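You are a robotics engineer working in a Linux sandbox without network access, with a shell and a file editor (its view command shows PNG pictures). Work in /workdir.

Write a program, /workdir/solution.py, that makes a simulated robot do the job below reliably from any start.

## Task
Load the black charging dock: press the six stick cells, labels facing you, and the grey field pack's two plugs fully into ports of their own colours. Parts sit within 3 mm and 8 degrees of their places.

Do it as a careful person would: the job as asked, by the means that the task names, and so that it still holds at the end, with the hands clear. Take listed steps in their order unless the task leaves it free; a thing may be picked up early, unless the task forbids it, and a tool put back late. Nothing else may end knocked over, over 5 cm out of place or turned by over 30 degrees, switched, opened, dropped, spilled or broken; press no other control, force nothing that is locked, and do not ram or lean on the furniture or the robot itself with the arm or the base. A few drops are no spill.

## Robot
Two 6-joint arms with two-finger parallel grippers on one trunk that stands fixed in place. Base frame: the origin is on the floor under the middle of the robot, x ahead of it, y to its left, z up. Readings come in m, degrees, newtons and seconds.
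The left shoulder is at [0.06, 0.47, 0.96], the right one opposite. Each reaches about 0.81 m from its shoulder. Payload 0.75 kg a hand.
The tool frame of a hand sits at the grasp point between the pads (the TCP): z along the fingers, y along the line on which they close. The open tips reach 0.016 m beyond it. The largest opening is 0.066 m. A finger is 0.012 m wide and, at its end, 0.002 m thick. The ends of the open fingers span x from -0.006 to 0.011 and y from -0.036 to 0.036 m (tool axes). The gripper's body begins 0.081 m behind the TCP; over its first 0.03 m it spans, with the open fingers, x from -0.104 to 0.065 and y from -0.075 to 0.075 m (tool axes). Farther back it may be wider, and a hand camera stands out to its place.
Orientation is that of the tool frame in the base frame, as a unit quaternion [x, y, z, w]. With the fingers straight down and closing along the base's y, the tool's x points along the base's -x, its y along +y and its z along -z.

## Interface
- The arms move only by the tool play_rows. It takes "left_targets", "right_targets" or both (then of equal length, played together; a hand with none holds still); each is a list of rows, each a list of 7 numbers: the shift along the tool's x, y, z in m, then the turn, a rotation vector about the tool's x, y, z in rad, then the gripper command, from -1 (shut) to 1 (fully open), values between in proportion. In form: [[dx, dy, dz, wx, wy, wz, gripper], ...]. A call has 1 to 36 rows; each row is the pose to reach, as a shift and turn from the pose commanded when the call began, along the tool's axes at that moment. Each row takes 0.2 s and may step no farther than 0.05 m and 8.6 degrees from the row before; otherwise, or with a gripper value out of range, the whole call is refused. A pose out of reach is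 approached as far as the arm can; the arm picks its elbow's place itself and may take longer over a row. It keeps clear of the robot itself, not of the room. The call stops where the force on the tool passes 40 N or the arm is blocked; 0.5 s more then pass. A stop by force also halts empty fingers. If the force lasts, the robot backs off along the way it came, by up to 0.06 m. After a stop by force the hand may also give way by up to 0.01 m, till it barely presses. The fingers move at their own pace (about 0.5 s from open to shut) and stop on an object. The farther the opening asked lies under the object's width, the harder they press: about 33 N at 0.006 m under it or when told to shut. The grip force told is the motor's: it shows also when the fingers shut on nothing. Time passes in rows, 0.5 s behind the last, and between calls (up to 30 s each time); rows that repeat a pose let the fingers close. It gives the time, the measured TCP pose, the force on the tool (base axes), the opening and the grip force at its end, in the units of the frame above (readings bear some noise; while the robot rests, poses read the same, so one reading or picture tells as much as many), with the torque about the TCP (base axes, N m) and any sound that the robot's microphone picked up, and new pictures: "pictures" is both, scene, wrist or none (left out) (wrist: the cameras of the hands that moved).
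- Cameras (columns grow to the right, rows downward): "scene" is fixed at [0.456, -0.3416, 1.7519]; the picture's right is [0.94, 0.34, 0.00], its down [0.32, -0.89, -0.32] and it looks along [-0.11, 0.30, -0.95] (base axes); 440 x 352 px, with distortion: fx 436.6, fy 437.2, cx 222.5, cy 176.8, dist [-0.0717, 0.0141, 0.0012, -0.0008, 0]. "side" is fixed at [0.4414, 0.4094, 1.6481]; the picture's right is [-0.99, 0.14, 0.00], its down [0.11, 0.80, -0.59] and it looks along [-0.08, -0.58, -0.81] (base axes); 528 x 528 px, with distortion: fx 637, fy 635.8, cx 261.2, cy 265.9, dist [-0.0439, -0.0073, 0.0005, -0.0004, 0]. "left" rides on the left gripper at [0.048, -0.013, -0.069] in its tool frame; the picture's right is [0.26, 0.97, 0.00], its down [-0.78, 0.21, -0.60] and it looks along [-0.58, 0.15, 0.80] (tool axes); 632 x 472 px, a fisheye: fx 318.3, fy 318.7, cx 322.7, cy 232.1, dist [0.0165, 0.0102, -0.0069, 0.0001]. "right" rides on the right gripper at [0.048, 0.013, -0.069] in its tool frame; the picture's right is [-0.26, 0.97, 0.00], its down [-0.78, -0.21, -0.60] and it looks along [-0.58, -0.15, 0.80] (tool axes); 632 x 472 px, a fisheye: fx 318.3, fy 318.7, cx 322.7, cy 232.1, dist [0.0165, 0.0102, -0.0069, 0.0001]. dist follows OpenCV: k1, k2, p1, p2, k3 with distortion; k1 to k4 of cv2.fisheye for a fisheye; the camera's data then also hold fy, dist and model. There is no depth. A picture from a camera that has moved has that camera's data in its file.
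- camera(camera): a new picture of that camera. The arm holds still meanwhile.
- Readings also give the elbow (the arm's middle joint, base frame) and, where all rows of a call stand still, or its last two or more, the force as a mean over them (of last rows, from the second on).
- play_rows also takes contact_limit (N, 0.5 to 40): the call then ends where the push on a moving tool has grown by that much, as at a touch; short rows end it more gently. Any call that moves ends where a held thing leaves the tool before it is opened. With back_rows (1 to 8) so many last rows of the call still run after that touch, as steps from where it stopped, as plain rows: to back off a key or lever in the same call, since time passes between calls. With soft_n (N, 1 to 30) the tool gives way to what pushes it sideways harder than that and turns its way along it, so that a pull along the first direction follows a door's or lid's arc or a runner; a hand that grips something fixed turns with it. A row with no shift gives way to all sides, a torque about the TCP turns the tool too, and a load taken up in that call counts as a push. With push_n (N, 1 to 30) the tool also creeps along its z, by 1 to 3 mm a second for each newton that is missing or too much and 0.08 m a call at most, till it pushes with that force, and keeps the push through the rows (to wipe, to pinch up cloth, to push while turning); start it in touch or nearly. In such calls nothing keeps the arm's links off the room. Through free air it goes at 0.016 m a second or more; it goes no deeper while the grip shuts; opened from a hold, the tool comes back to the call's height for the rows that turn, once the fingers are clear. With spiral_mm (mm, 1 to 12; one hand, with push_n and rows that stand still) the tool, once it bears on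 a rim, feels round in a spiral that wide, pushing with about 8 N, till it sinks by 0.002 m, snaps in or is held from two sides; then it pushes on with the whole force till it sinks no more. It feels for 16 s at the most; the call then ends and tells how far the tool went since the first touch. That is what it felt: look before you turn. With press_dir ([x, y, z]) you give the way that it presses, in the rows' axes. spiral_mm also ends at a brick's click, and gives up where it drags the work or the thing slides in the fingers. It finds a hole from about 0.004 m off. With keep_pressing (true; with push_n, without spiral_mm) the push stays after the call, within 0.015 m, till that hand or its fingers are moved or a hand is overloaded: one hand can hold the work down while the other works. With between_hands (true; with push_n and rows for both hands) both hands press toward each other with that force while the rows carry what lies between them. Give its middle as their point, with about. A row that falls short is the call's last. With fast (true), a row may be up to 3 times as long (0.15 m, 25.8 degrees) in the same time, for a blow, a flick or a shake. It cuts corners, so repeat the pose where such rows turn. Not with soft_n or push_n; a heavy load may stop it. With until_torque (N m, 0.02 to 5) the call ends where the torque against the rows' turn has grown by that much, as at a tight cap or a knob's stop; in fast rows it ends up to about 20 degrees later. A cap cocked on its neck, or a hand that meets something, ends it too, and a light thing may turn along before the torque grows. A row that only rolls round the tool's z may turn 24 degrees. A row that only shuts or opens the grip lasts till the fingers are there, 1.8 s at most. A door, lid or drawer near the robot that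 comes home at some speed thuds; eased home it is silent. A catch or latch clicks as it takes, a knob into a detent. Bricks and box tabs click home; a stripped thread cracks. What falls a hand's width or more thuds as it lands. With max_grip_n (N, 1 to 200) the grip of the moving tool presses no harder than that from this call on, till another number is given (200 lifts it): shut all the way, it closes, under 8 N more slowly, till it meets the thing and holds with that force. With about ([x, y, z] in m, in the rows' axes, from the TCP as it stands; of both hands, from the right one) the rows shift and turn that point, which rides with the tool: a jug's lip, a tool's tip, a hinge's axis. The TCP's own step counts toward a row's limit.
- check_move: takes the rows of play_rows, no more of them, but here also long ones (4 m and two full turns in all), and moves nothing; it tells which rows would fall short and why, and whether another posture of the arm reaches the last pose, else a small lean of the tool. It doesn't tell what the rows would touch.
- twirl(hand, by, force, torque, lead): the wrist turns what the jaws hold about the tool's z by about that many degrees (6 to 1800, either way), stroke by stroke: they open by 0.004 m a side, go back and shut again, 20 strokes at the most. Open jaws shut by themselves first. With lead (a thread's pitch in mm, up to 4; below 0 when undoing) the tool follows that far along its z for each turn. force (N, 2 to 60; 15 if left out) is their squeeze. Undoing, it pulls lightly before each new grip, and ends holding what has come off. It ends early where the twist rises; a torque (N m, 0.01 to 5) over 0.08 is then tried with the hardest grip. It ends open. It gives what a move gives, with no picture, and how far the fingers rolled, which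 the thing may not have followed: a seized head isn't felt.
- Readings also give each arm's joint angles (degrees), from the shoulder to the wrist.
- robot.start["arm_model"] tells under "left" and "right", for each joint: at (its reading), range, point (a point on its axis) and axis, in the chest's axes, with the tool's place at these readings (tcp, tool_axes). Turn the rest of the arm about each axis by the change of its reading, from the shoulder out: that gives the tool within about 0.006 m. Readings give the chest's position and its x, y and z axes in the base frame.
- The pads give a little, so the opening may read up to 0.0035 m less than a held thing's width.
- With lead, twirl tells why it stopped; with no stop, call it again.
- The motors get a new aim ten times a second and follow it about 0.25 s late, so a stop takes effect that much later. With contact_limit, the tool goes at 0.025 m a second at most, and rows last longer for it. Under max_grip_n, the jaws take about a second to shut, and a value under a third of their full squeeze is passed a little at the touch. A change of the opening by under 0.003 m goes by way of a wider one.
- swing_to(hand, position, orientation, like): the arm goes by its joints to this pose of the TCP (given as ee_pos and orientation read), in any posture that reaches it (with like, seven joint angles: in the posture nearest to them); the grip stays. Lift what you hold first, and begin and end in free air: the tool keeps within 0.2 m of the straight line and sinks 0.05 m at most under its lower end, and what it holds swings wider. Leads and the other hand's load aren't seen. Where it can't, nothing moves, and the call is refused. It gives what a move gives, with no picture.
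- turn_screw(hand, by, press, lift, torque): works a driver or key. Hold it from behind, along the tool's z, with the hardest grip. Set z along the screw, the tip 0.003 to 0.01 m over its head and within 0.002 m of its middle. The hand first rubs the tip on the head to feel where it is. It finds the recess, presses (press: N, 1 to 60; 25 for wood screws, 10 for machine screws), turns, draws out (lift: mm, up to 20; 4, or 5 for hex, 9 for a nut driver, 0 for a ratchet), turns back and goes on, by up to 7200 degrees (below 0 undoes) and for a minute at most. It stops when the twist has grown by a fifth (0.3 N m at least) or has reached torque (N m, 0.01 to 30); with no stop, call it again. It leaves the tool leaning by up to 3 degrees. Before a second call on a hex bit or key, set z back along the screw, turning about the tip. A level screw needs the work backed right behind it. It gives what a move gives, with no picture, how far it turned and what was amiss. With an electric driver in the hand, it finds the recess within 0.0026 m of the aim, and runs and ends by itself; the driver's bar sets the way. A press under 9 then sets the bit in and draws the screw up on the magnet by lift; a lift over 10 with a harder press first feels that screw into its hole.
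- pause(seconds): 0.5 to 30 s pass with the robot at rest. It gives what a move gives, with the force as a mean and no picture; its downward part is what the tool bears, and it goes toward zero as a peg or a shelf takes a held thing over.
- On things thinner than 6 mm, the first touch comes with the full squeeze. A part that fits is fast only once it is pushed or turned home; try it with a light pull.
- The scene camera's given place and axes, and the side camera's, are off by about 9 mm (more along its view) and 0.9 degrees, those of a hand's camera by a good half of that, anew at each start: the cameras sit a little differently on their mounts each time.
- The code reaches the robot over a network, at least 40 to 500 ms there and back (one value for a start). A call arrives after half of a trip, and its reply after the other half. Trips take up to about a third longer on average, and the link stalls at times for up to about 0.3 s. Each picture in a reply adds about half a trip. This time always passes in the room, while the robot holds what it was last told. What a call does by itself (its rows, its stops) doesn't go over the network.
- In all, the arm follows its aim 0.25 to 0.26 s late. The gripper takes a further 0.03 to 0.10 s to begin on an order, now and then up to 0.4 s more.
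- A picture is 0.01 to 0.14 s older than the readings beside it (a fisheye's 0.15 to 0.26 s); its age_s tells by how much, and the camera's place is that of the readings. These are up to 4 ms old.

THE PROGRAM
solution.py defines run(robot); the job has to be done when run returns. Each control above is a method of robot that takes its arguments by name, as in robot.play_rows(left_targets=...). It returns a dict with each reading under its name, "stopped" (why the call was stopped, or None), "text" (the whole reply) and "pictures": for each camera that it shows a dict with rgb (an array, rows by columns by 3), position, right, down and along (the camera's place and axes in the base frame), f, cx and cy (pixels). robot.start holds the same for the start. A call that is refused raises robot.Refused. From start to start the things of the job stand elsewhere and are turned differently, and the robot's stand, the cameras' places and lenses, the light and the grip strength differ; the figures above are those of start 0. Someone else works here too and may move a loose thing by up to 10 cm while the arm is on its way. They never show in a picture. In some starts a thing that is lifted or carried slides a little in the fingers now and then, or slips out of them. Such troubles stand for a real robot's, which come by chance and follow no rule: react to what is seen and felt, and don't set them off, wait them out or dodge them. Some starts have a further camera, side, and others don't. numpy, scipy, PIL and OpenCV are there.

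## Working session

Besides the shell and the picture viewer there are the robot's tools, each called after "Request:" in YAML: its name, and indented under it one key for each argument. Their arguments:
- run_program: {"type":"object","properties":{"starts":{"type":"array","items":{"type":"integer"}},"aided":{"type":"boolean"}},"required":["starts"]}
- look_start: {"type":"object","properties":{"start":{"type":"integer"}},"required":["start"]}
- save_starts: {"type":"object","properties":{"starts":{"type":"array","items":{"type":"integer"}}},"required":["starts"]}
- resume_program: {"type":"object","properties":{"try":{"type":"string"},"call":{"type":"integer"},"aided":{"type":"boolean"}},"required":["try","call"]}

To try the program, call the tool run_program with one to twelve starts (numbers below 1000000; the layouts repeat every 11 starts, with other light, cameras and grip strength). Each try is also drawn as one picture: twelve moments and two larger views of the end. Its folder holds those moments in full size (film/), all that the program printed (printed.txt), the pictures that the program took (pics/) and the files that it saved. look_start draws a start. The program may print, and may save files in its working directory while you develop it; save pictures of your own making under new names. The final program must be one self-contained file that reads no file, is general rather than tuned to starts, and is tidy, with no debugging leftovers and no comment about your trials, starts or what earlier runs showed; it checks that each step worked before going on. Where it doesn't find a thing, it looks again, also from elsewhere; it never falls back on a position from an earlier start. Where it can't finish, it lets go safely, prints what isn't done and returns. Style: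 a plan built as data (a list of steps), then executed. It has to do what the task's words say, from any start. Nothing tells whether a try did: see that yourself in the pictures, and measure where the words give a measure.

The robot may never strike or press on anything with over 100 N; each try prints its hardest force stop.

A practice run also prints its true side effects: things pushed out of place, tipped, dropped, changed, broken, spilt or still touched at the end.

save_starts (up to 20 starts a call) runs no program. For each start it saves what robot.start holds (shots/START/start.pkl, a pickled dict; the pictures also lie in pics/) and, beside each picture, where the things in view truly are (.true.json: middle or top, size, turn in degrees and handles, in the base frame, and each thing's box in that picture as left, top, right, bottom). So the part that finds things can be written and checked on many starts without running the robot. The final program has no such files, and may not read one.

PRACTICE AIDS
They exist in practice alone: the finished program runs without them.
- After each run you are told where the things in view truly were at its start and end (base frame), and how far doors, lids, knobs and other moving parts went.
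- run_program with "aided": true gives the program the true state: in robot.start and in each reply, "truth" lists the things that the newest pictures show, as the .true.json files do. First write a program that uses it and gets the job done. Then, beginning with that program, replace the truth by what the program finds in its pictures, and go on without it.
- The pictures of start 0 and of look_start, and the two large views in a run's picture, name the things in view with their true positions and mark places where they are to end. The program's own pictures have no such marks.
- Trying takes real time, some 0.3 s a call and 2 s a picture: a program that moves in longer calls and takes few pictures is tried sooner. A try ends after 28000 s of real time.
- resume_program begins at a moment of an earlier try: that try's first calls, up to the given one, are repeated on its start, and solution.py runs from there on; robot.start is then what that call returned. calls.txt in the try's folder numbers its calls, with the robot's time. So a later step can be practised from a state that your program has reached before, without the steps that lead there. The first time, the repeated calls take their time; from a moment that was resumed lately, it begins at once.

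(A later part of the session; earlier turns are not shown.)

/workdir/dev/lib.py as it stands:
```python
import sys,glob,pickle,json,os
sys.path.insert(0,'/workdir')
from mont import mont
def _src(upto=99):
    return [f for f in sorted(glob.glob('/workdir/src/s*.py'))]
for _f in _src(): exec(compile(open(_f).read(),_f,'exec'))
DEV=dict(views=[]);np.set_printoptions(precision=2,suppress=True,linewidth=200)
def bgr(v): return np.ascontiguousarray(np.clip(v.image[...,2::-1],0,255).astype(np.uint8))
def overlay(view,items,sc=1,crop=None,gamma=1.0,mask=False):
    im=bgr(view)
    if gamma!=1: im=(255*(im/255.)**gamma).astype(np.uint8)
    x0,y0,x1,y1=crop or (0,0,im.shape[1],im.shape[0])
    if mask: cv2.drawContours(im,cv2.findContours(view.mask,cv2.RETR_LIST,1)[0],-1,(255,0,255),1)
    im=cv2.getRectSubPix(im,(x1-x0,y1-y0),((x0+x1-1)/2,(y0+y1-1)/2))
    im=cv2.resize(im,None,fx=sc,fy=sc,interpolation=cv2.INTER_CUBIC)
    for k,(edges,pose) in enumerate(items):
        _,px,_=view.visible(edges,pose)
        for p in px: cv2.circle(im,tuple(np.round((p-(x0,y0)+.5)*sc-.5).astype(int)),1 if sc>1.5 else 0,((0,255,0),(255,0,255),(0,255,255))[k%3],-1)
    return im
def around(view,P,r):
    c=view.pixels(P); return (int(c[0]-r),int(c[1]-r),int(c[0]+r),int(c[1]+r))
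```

```bash
cd /workdir; grep -v "^  \[v\|^    feel\|^    press\|^    cell\|^    present" runs/012_start2/dev.txt | cut -c1-220 | head -150
```

```text
fingers True [-0.01  0.01  0.    2.84 -2.13  1.04]
fingers True [ 0.01 -0.    0.01  3.92 -2.73  4.44]
plan 164 9.78
MOVE red cell right side 0 tilt 45 7.0 the red port 3 0
MOVE blue cell left side 270 tilt 40 7.0 the blue port 4 0
MOVE blue cell left side 270 tilt 45 7.0 the blue port 5 0
MOVE red cell right side 180 tilt 40 7.0 slot 2 270
MOVE red cell left side 270 tilt 40 7.0 the red port 6 0
MOVE red cell right side 90 tilt 45 7.0 the red port 2 0
MOVE blue cell right side 90 tilt 30 7.0 the blue port 1 0
==  red cell the red port 3 call 34
    confirm 0.87 [-0.    0.   -0.03 -0.53 -0.02 -0.23]
    grasp error [-1.14  1.46 -0.07]
    width 11.299999999999999
  !! c57 play_rows None ['heard: snap']
    seated red cell the red port 3 0.83 [-0.17 -0.   -0.17] 0.7
==  blue cell the blue port 4 call 63
    confirm 0.73 [-0.    0.   -0.02 -0.34 -0.06 -0.03]
    grasp error [-2.22  0.55 -0.16]
    width 5.8999999999999995
  !! c99 play_rows None ['heard: snap']
    seated blue cell the blue port 4 0.67 [-0.07  0.23  0.02] 0.6
==  blue cell the blue port 5 call 105
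    confirm 0.6 [-0.    0.   -0.   -0.23 -0.03 -0.16]
    grasp error [ 3.08 -0.18  3.37]
Setback: the hand did not get to the blue cell.
    axes [0.81 0.78 0.64 0.63 0.63] [-140.06   19.23   27.92] [0.03 0.05 1.  ]
    fit [0.73, 0.57, 0.71, 0.68, 0.46]
    seek blue cell 0.72 [-136.21   17.87    3.42]
    axes [0.76 0.72 0.67 0.67 0.66] [-137.47   19.41   30.44] [0.12 0.01 0.99]
    fit [0.65, 0.77, 0.63, 0.66, 0.56]
    study blue cell 0.77 0.18 (array([-136.31,   18.08,    3.38]), 0, 90)
plan 70 8.29
MOVE red cell left side 270 tilt 45 7.0 the red port 6 0
MOVE red cell left side 90 tilt 40 7.0 slot 5 270
MOVE red cell right side 90 tilt 40 7.0 the red port 2 0
MOVE blue cell right side 0 tilt 40 10.0 the blue port 5 0
MOVE blue cell right side 90 tilt 30 7.0 the blue port 1 0
==  red cell the red port 6 call 147
    confirm 0.73 [ 0.01 -0.   -0.01  0.15 -0.11 -0.24]
    grasp error [ 1.83 -0.1   0.71]
    width 5.8999999999999995
  !! c173 play_rows None ['heard: snap']
    seated red cell the red port 6 0.74 [-0.17  0.08  0.04] 0.4
==  red cell slot 5 call 179
    confirm 0.67 [ 0.   -0.   -0.01  0.17  0.03 -0.09]
    grasp error [-0.51  0.1   0.79]
    width 5.8
    seated red cell slot 5 0.74 [-0.08 -0.01 -0.45] 0.4
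==  red cell the red port 2 call 209
    confirm 0.76 [ 0.   -0.01  0.02 -0.15  0.07  0.14]
    grasp error [ 0.19 -0.39  1.47]
    width 5.8999999999999995
  !! c234 play_rows None ['heard: snap']
    seated red cell the red port 2 0.64 [-0.09  0.22  0.06] 0.9
==  blue cell the blue port 5 call 240
    confirm 0.84 [-0.    0.01 -0.03 -0.23 -0.24 -0.19]
    grasp error [-0.31  0.5   1.52]
    width 10.6
  !! c261 play_rows None ['heard: snap']
    seated blue cell the blue port 5 0.83 [ 0.22 -0.13 -0.59] 1.4
==  blue cell the blue port 1 call 267
    confirm 0.61 [ 0.01 -0.    0.02 -0.01 -0.07 -0.45]
    grasp error [-1.21 -0.72  0.06]
    width 5.7
  !! c290 play_rows None ['heard: snap']
    seated blue cell the blue port 1 0.62 [-0.05  0.01 -0.07] 0.1
    seated blue cell the blue port 1 0.82 [-0.14  0.05 -0.16] 0.4
    seated red cell the red port 2 0.87 [-0.06  0.11 -0.21] 0.4
    seated red cell the red port 3 0.87 [-0.19  0.06  0.06] 0.3
    seated blue cell the blue port 4 0.86 [-0.13  0.21  0.  ] 1.0
    seated blue cell the blue port 5 0.84 [-0.07  0.12 -0.24] 1.5
    seated red cell the red port 6 0.84 [-0.1  -0.28  0.06] 2.7
    pack 0.46342927 [ -5.   291.     0.     2.09] [ -4.24 292.56   0.07   2.09] 0.7673860911270983
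    pack 0.4927886 [-11.   300.     0.     2.23] [ -4.27 292.56   0.09   2.09] 0.7673860911270983
    pack 0.3297161 [-14.   150.     0.     1.75] [-24.63 150.09   0.6    1.67] 0.2107728337236534
    pack 0.32368028 [ -8.   150.     0.     1.61] [-10.89 151.51   0.18   1.58] 0.20567375886524822
    axes [0.87 0.87 0.81 0.81 0.81] [-258.47  178.19  -10.38] [0.77 0.17 0.62]
    fit [0.77, 0.77, 0.77, 0.78, 0.78]
    seek yellow plug 0.78 [-265.71  171.1   -13.72]
    axes [0.99 0.99 0.96 0.93 0.88] [-257.85  177.25   -4.89] [0.86 0.27 0.44]
    fit [0.87, 0.87, 0.87, 0.86, 0.87]
    study yellow plug 0.87 0.11 (array([-265.83,  171.36,  -14.07]), 55, 153)
    pack 0.46421456 [ -5.   291.     0.     2.09] [ -4.16 292.56  -0.05   2.09] 0.7703349282296651
    pack 0.4982032 [ -8.   300.     0.     2.23] [ -4.17 292.57  -0.04   2.09] 0.7679425837320574
    pack 0.3330487 [-14.   150.     0.     1.75] [-23.55 148.99   0.01   1.7 ] 0.1888111888111888
    pack 0.3515477 [ -8.   150.     0.     1.61] [-11.25 151.34   0.22   1.52] 0.20422535211267606
    axes [0.54 0.5  0.48 0.44 0.42] [-89.96 229.17  20.17] [ 0.24 -0.1   0.97]
    fit [0.66, 0.32, 0.39, 0.29, 0.47]
    seek white plug 0.67 [-94.55 244.55   1.64]
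    axes [0.84 0.68 0.6  0.53 0.5 ] [-92.7  232.05  20.12] [ 0.31 -0.41  0.86]
    fit [0.65, 0.63, 0.63]
    study white plug 0.64 0.0 (array([-95.15, 245.01,   2.01]), 36, 140)
plan 3 11.29
MOVE white plug left side 90 tilt 40 10.0 the white port 180
MOVE yellow plug left side 270 tilt 45 15.0 the yellow port 0
==  white plug the white port call 355
    confirm 0.41 [ 0.07 -0.1  -0.05  4.39 -1.47 -1.22]
    confirm 0.49 [-0.07 -0.14 -0.06  5.04 -3.3  -3.14]
Setback: the white plug is not where it was.
    axes [0.98 0.96 0.96 0.9  0.89] [-258.35  177.19   -3.95] [0.85 0.38 0.37]
    fit [0.84, 0.86, 0.86, 0.86, 0.85]
    study yellow plug 0.86 0.1 (array([-265.8 ,  171.94,  -13.97]), 56, 149)
    pack 0.48721212 [ -5.   291.     0.     2.09] [ -4.18 292.43  -0.08   2.09] 0.7660550458715596
    pack 0.43185213 [ -5.   294.     0.     2.09] [ -4.17 292.43  -0.08   2.09] 0.7637614678899083
    pack 0.324715 [  7.   150.     0.     1.68] [ 18.7  151.3    0.43   1.56] 0.21621621621621623
    pack 0.3258108 [ -5.   150.     0.     1.61] [  6.09 151.37   0.31   1.55] 0.2384428223844282
    axes [0.87 0.69 0.69 0.5  0.4 ] [-95.5  236.65  18.13] [ 0.22 -0.86  0.47]
    fit [0.78, 0.76, 0.77]
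    seek white plug 0.77 [-99.94 253.95   2.34]
    axes [0.71 0.62 0.59 0.52 0.44] [-95.2  236.15  17.04] [ 0.45 -0.79  0.41]
    fit [0.62, 0.62, 0.63, 0.33]
    study white plug 0.62 0.01 (array([-99.91, 253.96,   2.01]), 52, 132)
    axes [0.73 0.64 0.48 0.42 0.37] [-96.04 236.13  18.35] [ 0.38 -0.8   0.47]
    fit [0.67, 0.66, 0.66]
    study white plug 0.67 0.0 (array([-99.93, 253.97,   2.1 ]), 52, -48)
plan 2 1.88
MOVE yellow plug left side 270 tilt 55 10.0 the yellow port 0
==  yellow plug the yellow port call 400
    confirm 0.75 [ 0.    0.02  0.04 -1.11  1.55 -0.09]
    confirm 0.6 [-0.01 -0.01  0.02  0.46  0.19 -0.23]
    grasp error [ 1.93 -0.49 -0.09]
    width 6.7
Setback: the yellow plug found no way into the yellow port.
  !! c563 play_rows None ['heard: snap']
    seated yellow plug the yellow port 0.71 [-0.18  0.03  1.13] 2.6
    axes [0.68 0.64 0.64 0.51 0.48] [-118.19  216.51    7.36] [-0.93  0.09 -0.37]
    fit [0.44, 0.41, 0.37, 0.37, 0.4]
    study white plug 0.47 0.02 (array([-96.89, 214.69,  11.96]), 103, -110)
    axes [0.69 0.61 0.61 0.52 0.5 ] [-70.39 215.08  13.48] [-0.5  -0.83  0.26]
    fit [0.38, 0.47, 0.37, 0.34, 0.45]
    study white plug 0.45 0.01 (array([-104.93,  200.27,   15.38]), 145, -93)
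    pack 0.4919238 [-17.   258.     0.     2.37] [-16.02 259.44   0.11   2.41] 0.8289473684210527
    pack 0.4608462 [-17.   261.     0.     2.37] [-16.01 259.44   0.11   2.41] 0.8289473684210527
    pack 0.47751948 [  4.   150.     0.     1.68] [ 21.1  149.43  -0.3    1.58] 0.2691415313225058
    pack 0.359843 [  4.   150.     0.     1.47] [ -8.01 153.95   0.91   1.58] 0.27839643652561247
    axes [0.65 0.54 0.54 0.52 0.42] [-95.53 202.82 -11.65] [ 0.63 -0.51 -0.58]
    fit [0.49, 0.51, 0.52, 0.55, 0.55]
    seek white plug 0.58 [-110.2   221.8    14.92]
    axes [0.82 0.62 0.57 0.54 0.49] [-104.54  199.33    6.63] [ 0.09 -0.94 -0.32]
    fit [0.61, 0.44, 0.47]
    study white plug 0.66 0.0 (array([-111.82,  221.5 ,    4.16]), 88, 125)
plan 1 0
    seated yellow plug the yellow port 0.69 [-0.04  0.02  0.86] 2.6
    axes [0.8  0.62 0.62 0.6  0.59] [-103.98  198.76    6.38] [-0.03 -0.98 -0.19]
    fit [0.59, 0.68, 0.43, 0.56, 0.5]
    study white plug 0.66 0.0 (array([-111.59,  221.7 ,    2.87]), 87, -72)
plan 1 0
    seated yellow plug the yellow port 0.61 [0.02 0.04 1.02] 2.0
    axes [0.8  0.63 0.6  0.59 0.55] [-104.05  199.03    6.41] [ 0.05 -0.98 -0.21]
```

View /workdir/runs/012_start8/film.png

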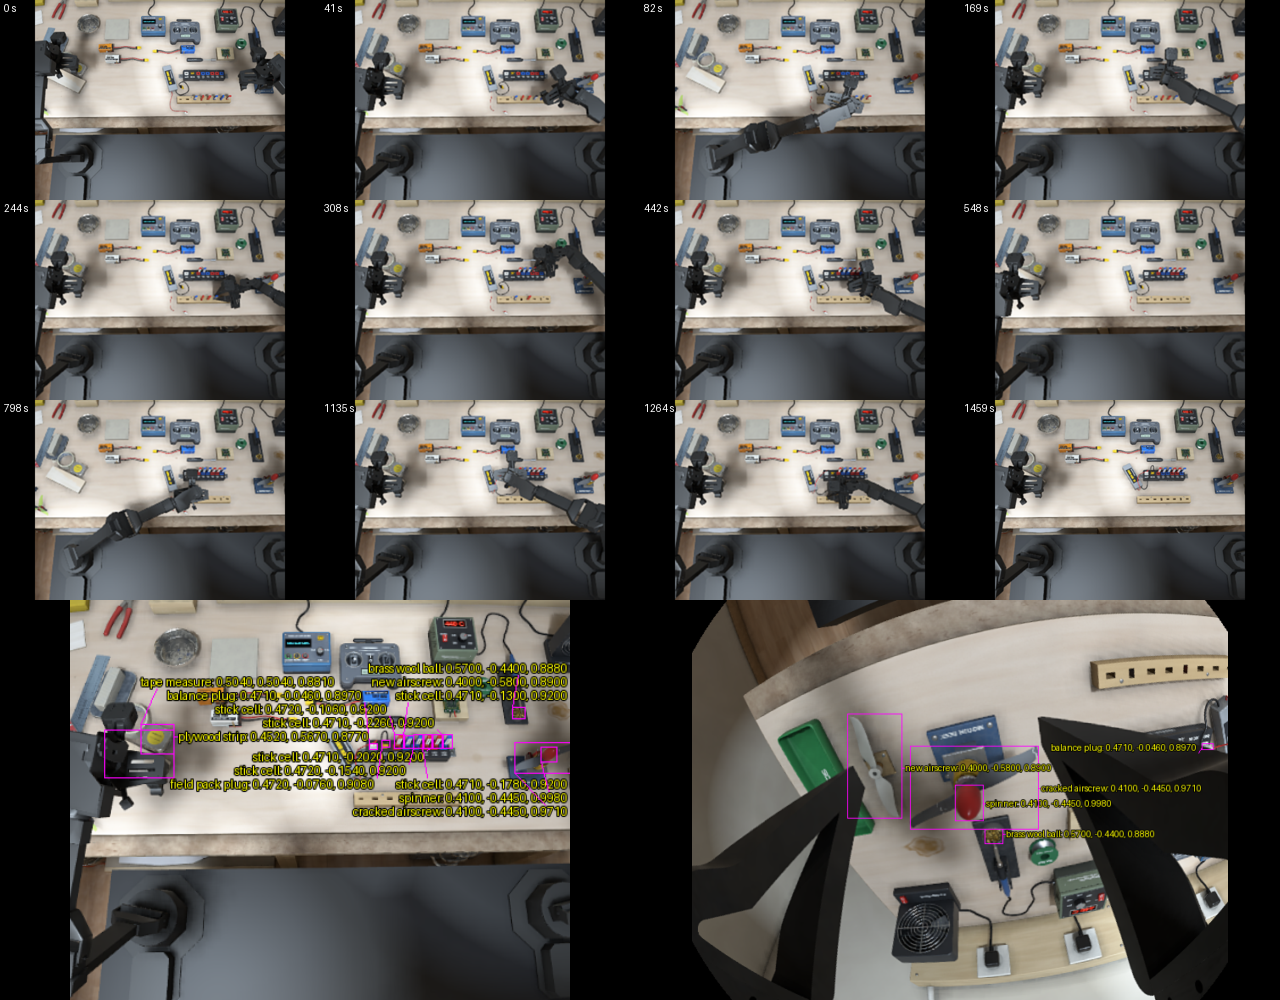

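```bash
cd /workdir; ls -la --time-style=full-iso runs/012_start*/ | grep -v "^total" | cut -c24-120; ls -la --time-style=full-iso solution.py; ls --time-style=full-iso -l runs/012_start0/pics | sed -n '2p;$p'
```

```text
nt     4096 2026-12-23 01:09:24.346557299 +0000 .
nt     4096 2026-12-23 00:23:09.566681911 +0000 ..
nt    17046 1970-01-01 00:00:00.000000000 +0000 calls.txt
nt  4252091 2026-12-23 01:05:21.380186654 +0000 ck2.pkl
nt    38362 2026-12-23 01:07:56.333583324 +0000 dev.txt
nt     4096 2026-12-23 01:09:24.206557305 +0000 film
nt  1257099 1970-01-01 00:00:00.000000000 +0000 film.png
nt 83045547 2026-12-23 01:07:56.322561252 +0000 log.pkl
nt    16384 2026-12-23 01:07:44.865684101 +0000 pics
nt      162 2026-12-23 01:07:56.226561256 +0000 printed.txt
nt    97072 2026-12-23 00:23:09.308719207 +0000 solution.py


nt     4096 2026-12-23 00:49:36.690610635 +0000 .
nt     4096 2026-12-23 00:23:09.566681911 +0000 ..
nt     9569 1970-01-01 00:00:00.000000000 +0000 calls.txt
nt  2927691 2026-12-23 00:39:54.224200986 +0000 ck2.pkl
nt    22597 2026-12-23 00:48:40.710753142 +0000 dev.txt
nt     4096 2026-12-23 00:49:36.606610639 +0000 film
nt  1336123 1970-01-01 00:00:00.000000000 +0000 film.png
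nt 59430333 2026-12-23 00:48:40.702613150 +0000 log.pkl
nt    12288 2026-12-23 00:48:23.827280236 +0000 pics
nt       99 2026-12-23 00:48:40.626613153 +0000 printed.txt
nt    97072 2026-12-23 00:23:09.458151467 +0000 solution.py


nt     4096 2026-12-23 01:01:28.978578647 +0000 .
nt     4096 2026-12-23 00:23:09.566681911 +0000 ..
nt    14028 1970-01-01 00:00:00.000000000 +0000 calls.txt
nt  3245185 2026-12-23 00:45:52.512099802 +0000 ck2.pkl
nt    31286 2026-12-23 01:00:23.853375099 +0000 dev.txt
nt     4096 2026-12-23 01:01:28.834578654 +0000 film
nt  1408403 1970-01-01 00:00:00.000000000 +0000 film.png
nt 67250139 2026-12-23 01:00:23.838581573 +0000 log.pkl
nt    12288 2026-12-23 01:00:08.385778178 +0000 pics
nt      205 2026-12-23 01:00:23.658581581 +0000 printed.txt
nt    97072 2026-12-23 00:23:09.574760016 +0000 solution.py


nt     4096 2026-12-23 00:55:22.858595089 +0000 .
nt     4096 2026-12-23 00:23:09.566681911 +0000 ..
nt    11812 1970-01-01 00:00:00.000000000 +0000 calls.txt
nt  3259949 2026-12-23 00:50:14.593618648 +0000 ck2.pkl
nt    26274 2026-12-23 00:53:54.952942872 +0000 dev.txt
nt     4096 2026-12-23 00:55:22.790595092 +0000 film
nt  1279979 1970-01-01 00:00:00.000000000 +0000 film.png
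nt 56738210 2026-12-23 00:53:54.950599037 +0000 log.pkl
nt    12288 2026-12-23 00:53:42.744887651 +0000 pics
nt      122 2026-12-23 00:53:54.882599040 +0000 printed.txt
nt    97072 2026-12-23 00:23:08.234628156 +0000 solution.py
-rw-r--r-- 1 agent agent 97072 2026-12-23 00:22:19.390684165 +0000 solution.py
-rw-r--r-- 1 agent agent    272 1970-01-01 00:00:00.000000000 +0000 000_left.json
-rw-r--r-- 1 agent agent 381317 1970-01-01 00:00:00.000000000 +0000 845_right.png
```

```bash
cd /workdir; awk '/==  yellow plug the yellow port call 400/{f=1} f' runs/012_start2/dev.txt | cut -c1-200 | head -150
```

```text
==  yellow plug the yellow port call 400
  [v92 c402] left lock False 0/0 [-0. -0.  0.][-0.  0.  0.]
    confirm 0.75 [ 0.    0.02  0.04 -1.11  1.55 -0.09]
  [v93 c404] left lock False 0/0 [ 0. -0.  0.][-0. -0.  0.]
    confirm 0.6 [-0.01 -0.01  0.02  0.46  0.19 -0.23]
    grasp error [ 1.93 -0.49 -0.09]
    width 6.7
  [v94 c411] left lock False 0/0 [-0.  0. -0.][-0. -0.  0.] load [27]/[36] [-0.69 -0.07 -0.45][ 0.05 -0.11 -0.27] at [-266.37  170.2    14.85]
  [v95 c414] left lock True 150/172 [ 0.08 -0.06 -0.23][-0.19 -0.56 -0.27] load [28]/[36] [ 0.97  0.6  -0.49][ 0.28 -0.41 -0.  ] at [ -0.86 149.87  50.59]
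  [v96 c416] left lock True 133/171 [ 0.04  0.05 -0.06][-0.09 -0.37 -0.35] load [32]/[36] [ 0.55  0.51 -0.3 ][ 0.13 -0.39 -0.36] at [  1.04 149.95  37.28]
    feel [-0.48  0.6   0.48] [ 0.13 -0.23 -0.01  0.08 -0.03 -0.06] 0 -1.6
    feel [-0.08  0.81  0.42] [ 0.18 -0.36 -0.11 -0.06  0.53 -0.04] 0 1.6
    feel [-0.05  0.58  0.43] [ 0.2  -0.48 -0.09 -0.44 -0.21  0.  ] -0.0 -1.6
    feel [0.23 0.67 0.46] [ 0.21 -0.46 -0.04 -0.41  0.68  0.2 ] 0.0 1.9
    feel [0.07 0.38 0.48] [ 0.3  -0.4  -0.15 -0.76 -0.2   0.21] 0.1 -2.8
    feel [0.39 0.62 0.32] [ 0.34 -0.41 -0.11 -0.57  1.12  0.34] 0.5 2.2
    feel [0.18 0.05 0.42] [ 0.36 -0.53 -0.08 -0.84 -0.34  0.23] 0.8 -3.9
    feel [0.68 0.42 0.32] [ 0.3  -0.47 -0.12 -0.03  1.14 -0.05] 1.3 2.6
    feel [1.56 0.81 0.44] [ 0.26 -0.39 -0.22 -0.55 -0.61  0.39] 1.8 -4.0
    feel [2.45 1.56 0.27] [ 0.21 -0.41 -0.22 -0.26  0.96  0.18] 2.0 3.2
    feel [2.16 0.78 0.38] [ 0.23 -0.58 -0.08 -0.97 -0.79  0.12] 1.9 -4.0
    feel [2.4  0.73 0.29] [ 0.22 -0.47 -0.07 -0.42  0.99  0.05] 2.0 2.9
    feel [ 2.28 -0.56  0.2 ] [ 0.27 -0.41 -0.22 -0.63 -0.27 -0.21] 2.3 -4.0
    feel [3.73 0.95 0.3 ] [ 0.08 -0.52 -0.14 -0.2   0.81 -0.03] 2.7 3.3
  [v97 c437] left lock True 132/170 [-0.01 -0.05 -0.04][-0.24  0.09 -0.06] load [31]/[36] [ 0.29  0.16 -0.19][-0.1  -0.36  0.1 ] at [  0.95 149.75  37.23]
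    feel [-2.69  3.22  3.59] [ 0.25 -0.58  0.12 -0.75 -0.37  0.29] 0 -1.6
    feel [-2.45  3.48  4.01] [ 0.28 -0.45  0.01 -0.68  0.14  0.19] 0 1.6
  [v98 c446] left lock True 128/163 [-0.  -0.  -0.1][-0.07 -0.3  -0.32] load [33]/[36] [ 0.15  0.08 -0.26][-0.02 -0.29 -0.04] at [  0.46 148.81  35.81]
    feel [-0.91  1.58  3.81] [ 0.08 -0.55 -0.15 -0.46 -0.03 -0.24] 0 -1.6
    feel [-0.51  2.71  3.54] [ 0.08 -0.45 -0.02 -0.86  0.03  0.23] 0 1.6
    feel [-1.11  2.48  3.45] [ 0.21 -0.37 -0.24 -0.93 -0.31  0.09] -0.0 -1.6
    feel [-1.31  2.95  3.74] [ 0.22 -0.56 -0.2  -0.56  0.11  0.19] 0.4 0.5
    feel [-0.88  0.68  3.61] [ 0.3  -0.31 -0.33 -0.67 -0.21  0.28] 1.0 -4.0
    feel [-0.14  2.02  3.45] [ 0.31 -0.36 -0.33 -0.68  0.33  0.14] 1.6 -0.7
    feel [-0.14  1.57  3.06] [ 0.33 -0.41 -0.41 -0.67 -0.31  0.18] 2.0 -4.0
    feel [0.17 2.42 3.3 ] [ 0.41 -0.66 -0.55 -0.75  0.48  0.16] 2.0 -1.3
    feel [0.49 1.86 2.72] [ 0.4  -0.69 -0.6  -0.8  -0.11 -0.14] 2.3 -4.0
    feel [0.62 3.54 3.15] [ 0.48 -1.05 -0.58 -1.16  0.15  0.1 ] 2.3 -2.1
    feel [0.65 3.61 2.87] [ 0.51 -1.31 -0.63 -1.4  -0.24  0.16] 2.3 -4.0
    feel [0.6  3.85 2.99] [ 0.55 -1.69 -0.61 -1.41  0.27  0.42] 2.3 -2.1
    feel [0.36 4.72 2.32] [ 0.63 -1.88 -0.57 -1.88 -0.32  0.49] 2.3 -4.0
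  [v99 c466] left lock True 121/164 [ 0.01  0.02 -0.05][-0.05 -0.08 -0.23] load [33]/[35] [0.36 0.11 0.1 ][-0.09 -0.38 -0.23] at [  1.46 149.36  35.87]
    feel [-2.79  1.64  3.54] [ 0.25 -0.44 -0.25 -0.93 -0.17  0.29] 0 -1.6
    feel [-2.78  2.03  3.34] [ 0.27 -0.44 -0.3  -0.88  0.23  0.29] 0 1.6
    feel [-2.81  1.82  3.44] [ 0.27 -0.47 -0.41 -0.84 -0.45  0.2 ] 0.1 -1.6
    feel [-2.88  1.78  3.35] [ 0.32 -0.44 -0.45 -0.53  0.33 -0.12] 0.4 1.0
    feel [-3.58 -1.29  3.86] [ 0.36 -0.68 -0.25 -0.41 -0.27 -0.37] 0.9 -3.7
    feel [-2.39  1.72  4.1 ] [ 0.36 -0.34 -0.29 -0.37  0.18  0.09] 1.9 0.6
  [v100 c479] left lock True 108/164 [ 0.01 -0.05  0.06][ 0.03 -0.13 -0.01] load [33]/[35] [ 0.31 -0.32 -0.03][ 0.02 -0.35 -0.04] at [  1.79 148.18  36.1 ]
    feel [1.15 1.26 3.59] [ 0.12 -0.25 -0.3  -0.73 -0.14 -0.05] 0 -1.6
    feel [1.35 2.07 2.7 ] [ 0.15 -0.28 -0.49 -0.61  0.29 -0.01] 0 1.6
    feel [1.42 1.43 3.33] [ 0.21 -0.78 -0.55 -0.97 -0.19 -0.17] 0 -1.6
    feel [1.14 3.05 3.43] [ 0.25 -0.8  -0.57 -0.8   0.33 -0.09] 0.0 1.6
    feel [1.57 1.15 3.66] [ 0.27 -0.67 -0.79 -0.86 -0.24 -0.16] 0.3 -3.4
    feel [1.39 1.13 2.43] [ 0.22 -0.78 -0.68 -0.34  0.47 -0.35] 0.6 0.3
    feel [2.01 0.73 3.48] [ 0.26 -1.05 -0.81 -0.91 -0.31 -0.37] 0.6 -4.0
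    feel [2.29 3.69 3.22] [ 0.35 -0.94 -0.79 -1.24  0.27  0.1 ] 0.7 0.3
    feel [2.55 1.53 3.27] [ 0.37 -1.04 -0.8  -1.53 -0.2   0.3 ] 0.9 -4.0
    feel [2.8  3.62 2.86] [ 0.33 -1.13 -0.61 -1.68 -0.32  0.55] 1.1 -1.4
    feel [2.89 2.13 2.88] [ 0.35 -1.33 -0.75 -1.66 -0.47  0.27] 1.1 -4.0
    feel [3.03 2.09 2.9 ] [ 0.37 -1.66 -0.75 -1.6   0.26  0.29] 1.1 -1.4
Setback: the yellow plug found no way into the yellow port.
  [v101 c498] left lock True 120/167 [ 0.04 -0.07 -0.03][-0.15 -0.07 -0.21] load [33]/[35] [ 0.24  0.38 -0.08][-0.05 -0.33  0.06] at [  1.27 148.49  36.53]
    feel [0.05 0.82 3.59] [ 0.13 -0.44 -0.03 -0.95 -0.15  0.  ] 0 -1.6
    feel [0.41 1.77 3.77] [ 0.11 -0.39 -0.35 -0.54  0.26 -0.22] 0 1.6
    feel [0.47 0.88 3.37] [ 0.1  -0.43 -0.43 -0.63 -0.31 -0.33] -0.0 -1.6
    feel [-0.03  1.28  3.27] [ 0.17 -0.47 -0.46 -0.32  0.47 -0.3 ] 0.1 1.2
    feel [0.46 1.08 4.64] [ 0.27 -0.46 -0.55 -0.79 -0.23  0.22] 0.6 -3.1
  [v102 c510] left lock True 124/161 [-0.02  0.1  -0.15][-0.09 -0.36 -0.08] load [32]/[35] [ 0.33 -0.32 -0.08][-0.   -0.28  0.11] at [  0.86 147.67  35.51]
    feel [-2.54 -0.02  0.33] [ 0.32 -0.24 -0.12 -0.28  0.05  0.31] 0 -1.6
    feel [-2.31 -0.07  0.24] [ 0.31 -0.47 -0.11 -0.28  0.45  0.23] 0 1.6
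    feel [-2.23 -0.24  0.27] [ 0.36 -0.44 -0.11 -0.72 -0.2   0.29] 0.0 -1.6
    feel [-1.89 -0.18  0.19] [ 0.37 -0.42 -0.17 -0.47  0.9   0.29] 0.2 2.5
    feel [-1.9  -0.37  0.28] [ 0.36 -0.51 -0.18 -0.68 -0.31 -0.08] 0.3 -2.3
    feel [-0.86  0.52  0.29] [ 0.26 -0.45 -0.19 -0.38  0.77 -0.02] 0.6 3.5
    feel [-1.09 -0.57  0.29] [ 0.26 -0.52 -0.2  -0.71 -0.58 -0.14] 0.5 -2.8
    feel [-0.02  0.57  0.4 ] [ 0.19 -0.42 -0.24 -0.47  0.83  0.16] 0.7 3.9
    feel [-0.43 -0.08  0.31] [ 0.24 -0.49 -0.27 -0.98 -0.74  0.21] 0.5 -3.3
    feel [-0.11  0.08  0.11] [ 0.19 -0.51 -0.18 -0.53  0.89 -0.36] 0.6 4.0
    feel [-0.29 -1.83  0.53] [ 0.25 -0.47 -0.29 -0.85 -0.45 -0.13] 0.7 -4.0
    feel [1.48 0.18 0.3 ] [ 0.01 -0.45 -0.36 -0.22  0.69 -0.32] 1.1 4.0
    feel [ 0.7  -1.84  0.56] [ 0.18 -0.49 -0.25 -1.19 -0.43  0.36] 0.7 -3.6
    feel [ 1.41 -0.89  0.13] [ 0.05 -0.44 -0.4  -0.31  1.08 -0.48] 0.9 4.0
    feel [ 1.45 -1.02  0.34] [ 0.08 -0.48 -0.41 -0.95 -0.58  0.35] 0.9 -3.1
    feel [ 1.98 -0.41  0.15] [ 0.04 -0.45 -0.41 -0.57  0.99 -0.11] 1.0 4.0
    feel [ 1.96 -0.59  0.28] [ 0.1  -0.46 -0.39 -1.35 -0.69  0.32] 1.0 -3.2
    feel [ 2.16 -0.31  0.28] [ 0.06 -0.52 -0.35 -0.78  0.99  0.07] 1.1 4.0
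    feel [ 2.21 -0.51  0.5 ] [ 0.13 -0.4  -0.51 -1.24 -0.64  0.37] 1.3 -3.7
    feel [ 2.61 -0.15  0.3 ] [ 0.06 -0.51 -0.45 -0.6   1.03  0.03] 1.7 4.0
    feel [ 2.75 -0.38  0.51] [ 0.08 -0.48 -0.47 -1.15 -0.89  0.5 ] 1.9 -4.0
    feel [3.27 0.33 0.12] [ 0.03 -0.44 -0.46 -0.53  0.84 -0.04] 2.3 4.0
  [v103 c539] left lock True 128/164 [ 0.01 -0.05 -0.01][-0.07 -0.22 -0.  ] load [32]/[35] [ 0.64 -0.01 -0.16][-0.04 -0.33 -0.15] at [  1.51 148.16  35.95]
    feel [-2.51  3.42  3.15] [ 0.39 -0.21 -0.54 -0.7  -0.12  0.48] 0 -1.6
    feel [-5.    7.03  2.78] [ 0.84 -0.32 -0.65 -0.89  0.28  0.55] 0 1.6
  [v104 c548] left lock True 123/166 [-0.02 -0.06 -0.05][ 0.04 -0.13 -0.21] load [30]/[35] [ 0.38  0.12 -0.12][-0.03 -0.32  0.07] at [  2.12 148.28  37.02]
    feel [-3.3  -0.15  0.22] [ 0.37 -0.19 -0.31 -0.21 -0.01 -0.22] 0 -1.6
    feel [-3.41  0.11 -0.98] [ 0.4  -0.34 -0.36 -0.12  0.41 -0.21] 0 1.6
    feel [-3.5   0.02 -1.33] [ 0.53 -0.62 -0.45 -0.61 -0.05  0.05] 0 -1.6
    feel [-3.27  0.21 -2.4 ] [ 0.57 -0.85 -0.61 -0.49  0.94 -0.06] 0 1.6
    press [0.17 3.27 4.6 ] [ 0.57 -0.85 -0.61 -0.49  0.94 -0.06]
    press [0.25 3.13 4.32] [ 0.62 -1.02 -0.31  0.07  0.8  -0.52]
    press [0.6  2.88 4.04] [ 0.62 -1.22 -0.24  0.51  0.63 -0.68]
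    press [0.81 2.42 3.8 ] [ 0.66 -1.38 -0.16  0.28  0.72 -0.44]
    press [0.84 2.38 3.66] [ 0.71 -1.55 -0.19  0.17  0.87 -0.67]
    press [0.77 2.28 3.31] [ 0.66 -1.74 -0.16 -0.02  0.77 -0.47]
    press [0.85 2.25 1.93] [ 0.65 -1.8  -0.28 -0.12  0.8  -0.27]
  !! c563 play_rows None ['heard: snap']
    press [0.51 2.4  0.53] [ 0.58 -2.02 -0.12 -0.07  0.57 -0.53]
  [v105 c569] left lock True 124/145 [ 0.02  0.06 -0.14][-0.03 -0.83  0.08]
    seated yellow plug the yellow port 0.71 [-0.18  0.03  1.13] 2.6
  [v106 c572] left lock True 182/197 [-0.04 -0.04  0.06][ 0.17 -0.27 -0.02]
  [v107 c575] left lock True 143/156 [-0.03 -0.04 -0.01][-0.2   0.19  0.21]
  [v108 c577] left lock True 27/37 [-0.01 -0.23  0.27][ 0.29 -0.66  0.14]
  [v109 c579] left lock True 68/83 [-0.04  0.05  0.06][ 0.37  0.12 -0.38]
    axes [0.68 0.64 0.64 0.51 0.48] [-118.19  216.51    7.36] [-0.93  0.09 -0.37]
    fit [0.44, 0.41, 0.37, 0.37, 0.4]
    study white plug 0.47 0.02 (array([-96.89, 214.69,  11.96]), 103, -110)
  [v110 c581] left lock True 154/165 [-0.04 -0.02 -0.08][-0.17  0.22  0.14]
  [v111 c583] left lock True 86/98 [-0.02 -0.04 -0.03][-0.2  -0.36  0.14]
    axes [0.69 0.61 0.61 0.52 0.5 ] [-70.39 215.08  13.48] [-0.5  -0.83  0.26]
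    fit [0.38, 0.47, 0.37, 0.34, 0.45]
    study white plug 0.45 0.01 (array([-104.93,  200.27,   15.38]), 145, -93)
  [v112 c585] left lock True 166/188 [0.   0.04 0.02][ 0.15 -0.01 -0.06]
  [v113 c588] left lock True 162/192 [-0.04  0.08  0.02][ 0.31 -0.13  0.01]
  [v114 c591] left lock True 156/167 [0.04 0.05 0.08][0.2  0.38 0.03]
  [v115 c594] left lock True 208/216 [-0.05 -0.03 -0.08][-0.06  0.63 -0.1 ]
    pack 0.4919238 [-17.   258.     0.     2.37] [-16.02 259.44   0.11   2.41] 0.8289473684210527
    pack 0.4608462 [-17.   261.     0.     2.37] [-16.01 259.44   0.11   2.41] 0.8289473684210527
    pack 0.47751948 [  4.   150.     0.     1.68] [ 21.1  149.43  -0.3    1.58] 0.2691415313225058
    pack 0.359843 [  4.   150.     0.     1.47] [ -8.01 153.95   0.91   1.58] 0.27839643652561247
    axes [0.65 0.54 0.54 0.52 0.42] [-95.53 202.82 -11.65] [ 0.63 -0.51 -0.58]
    fit [0.49, 0.51, 0.52, 0.55, 0.55]
    seek white plug 0.58 [-110.2   221.8    14.92]
  [v116 c597] left lock True 186/200 [-0.02 -0.06  0.  ][ 0.21 -0.56  0.37]
  [v117 c600] left lock True 193/202 [ 0.01  0.   -0.06][-0.17  0.23 -0.29]
  [v118 c603] left lock True 113/131 [ 0.03 -0.01  0.02][-0.07 -0.2  -0.  ]
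  [v119 c605] left lock True 92/115 [-0.08 -0.05  0.14][ 0.16 -0.16  0.45]
    axes [0.82 0.62 0.57 0.54 0.49] [-104.54  199.33    6.63] [ 0.09 -0.94 -0.32]
    fit [0.61, 0.44, 0.47]
    study white plug 0.66 0.0 (array([-111.82,  221.5 ,    4.16]), 88, 125)
plan 1 0
  [v120 c607] left lock True 118/119 [-0.05 -0.04 -0.11][-0.39  0.43 -0.09]
  [v121 c609] left lock True 92/100 [ 0.02 -0.05  0.03][-0.   -0.29 -0.12]
    seated yellow plug the yellow port 0.69 [-0.04  0.02  0.86] 2.6
  [v122 c612] left lock True 181/199 [-0.04  0.   -0.08][ 0.16 -0.82  0.15]
  [v123 c615] left lock True 190/202 [-0.02  0.02 -0.07][-0.05  0.22 -0.11]
  [v124 c618] left lock True 105/121 [ 0.04 -0.07  0.1 ][-0.11  0.09  0.13]
  [v125 c620] left lock True 93/113 [-0.05  0.02  0.1 ][ 0.24 -0.26  0.28]
    axes [0.8  0.62 0.62 0.6  0.59] [-103.98  198.76    6.38] [-0.03 -0.98 -0.19]
    fit [0.59, 0.68, 0.43, 0.56, 0.5]
```

```bash
cd /workdir; cat dev/sv.py; python3 dev/sv.py 012_start2 3 1.3 95r:120,0,520,330 96r:120,0,520,330 98r:120,0,520,330 102r:120,0,520,330 104:120,0,520,330 106r:120,40,520,370
```

```text
"""sv.py RUN cols scale idx[:x0,y0,x1,y1]... -> v/a.png  (idx suffix r = raw)"""
exec(open('/workdir/dev/lib.py').read())
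def unpack(e):
    v=View(dict(e['lens'],rgb=cv2.imdecode(e['png'],1))); v.pose=e['pose']; v.mask=cv2.imdecode(e['mask'],0); v.q=e['q']; return v
def loadrun(r): return pickle.load(open(glob.glob(f'/workdir/runs/{r}*/log.pkl')[0] if not os.path.exists(r) else r+'/log.pkl','rb'))
if __name__=='__main__':
    D=loadrun(sys.argv[1]); ims=[];lab=[]
    for a in sys.argv[4:]:
        t=a.split(':'); raw=t[0].endswith('r'); i=int(t[0].rstrip('r')); e=D['views'][i]; v=unpack(e); crop=tuple(map(int,t[1].split(','))) if len(t)>1 else None
        it=[] if raw else e['items']
        im=overlay(v,[(np.vstack([moved_edges(T,E.astype(float)) for E,T in it]),np.eye(4))] if it else [],float(sys.argv[3]),crop,.75,not raw)
        if 'load' in e and not raw:
            v.mask=v.rim; i2=overlay(v,[(e['load'][0][:0],np.eye(4)),(e['load'][0].astype(float),e['load'][1])],float(sys.argv[3]),crop,.75); m=(i2==(255,0,255)).all(2); im[m]=(0,255,255)
        ims.append(im); lab.append(f"{i} {e['hand']} {e['tag']}")
    mont(ims,int(sys.argv[2]),'/workdir/v/a.png',lab)
```

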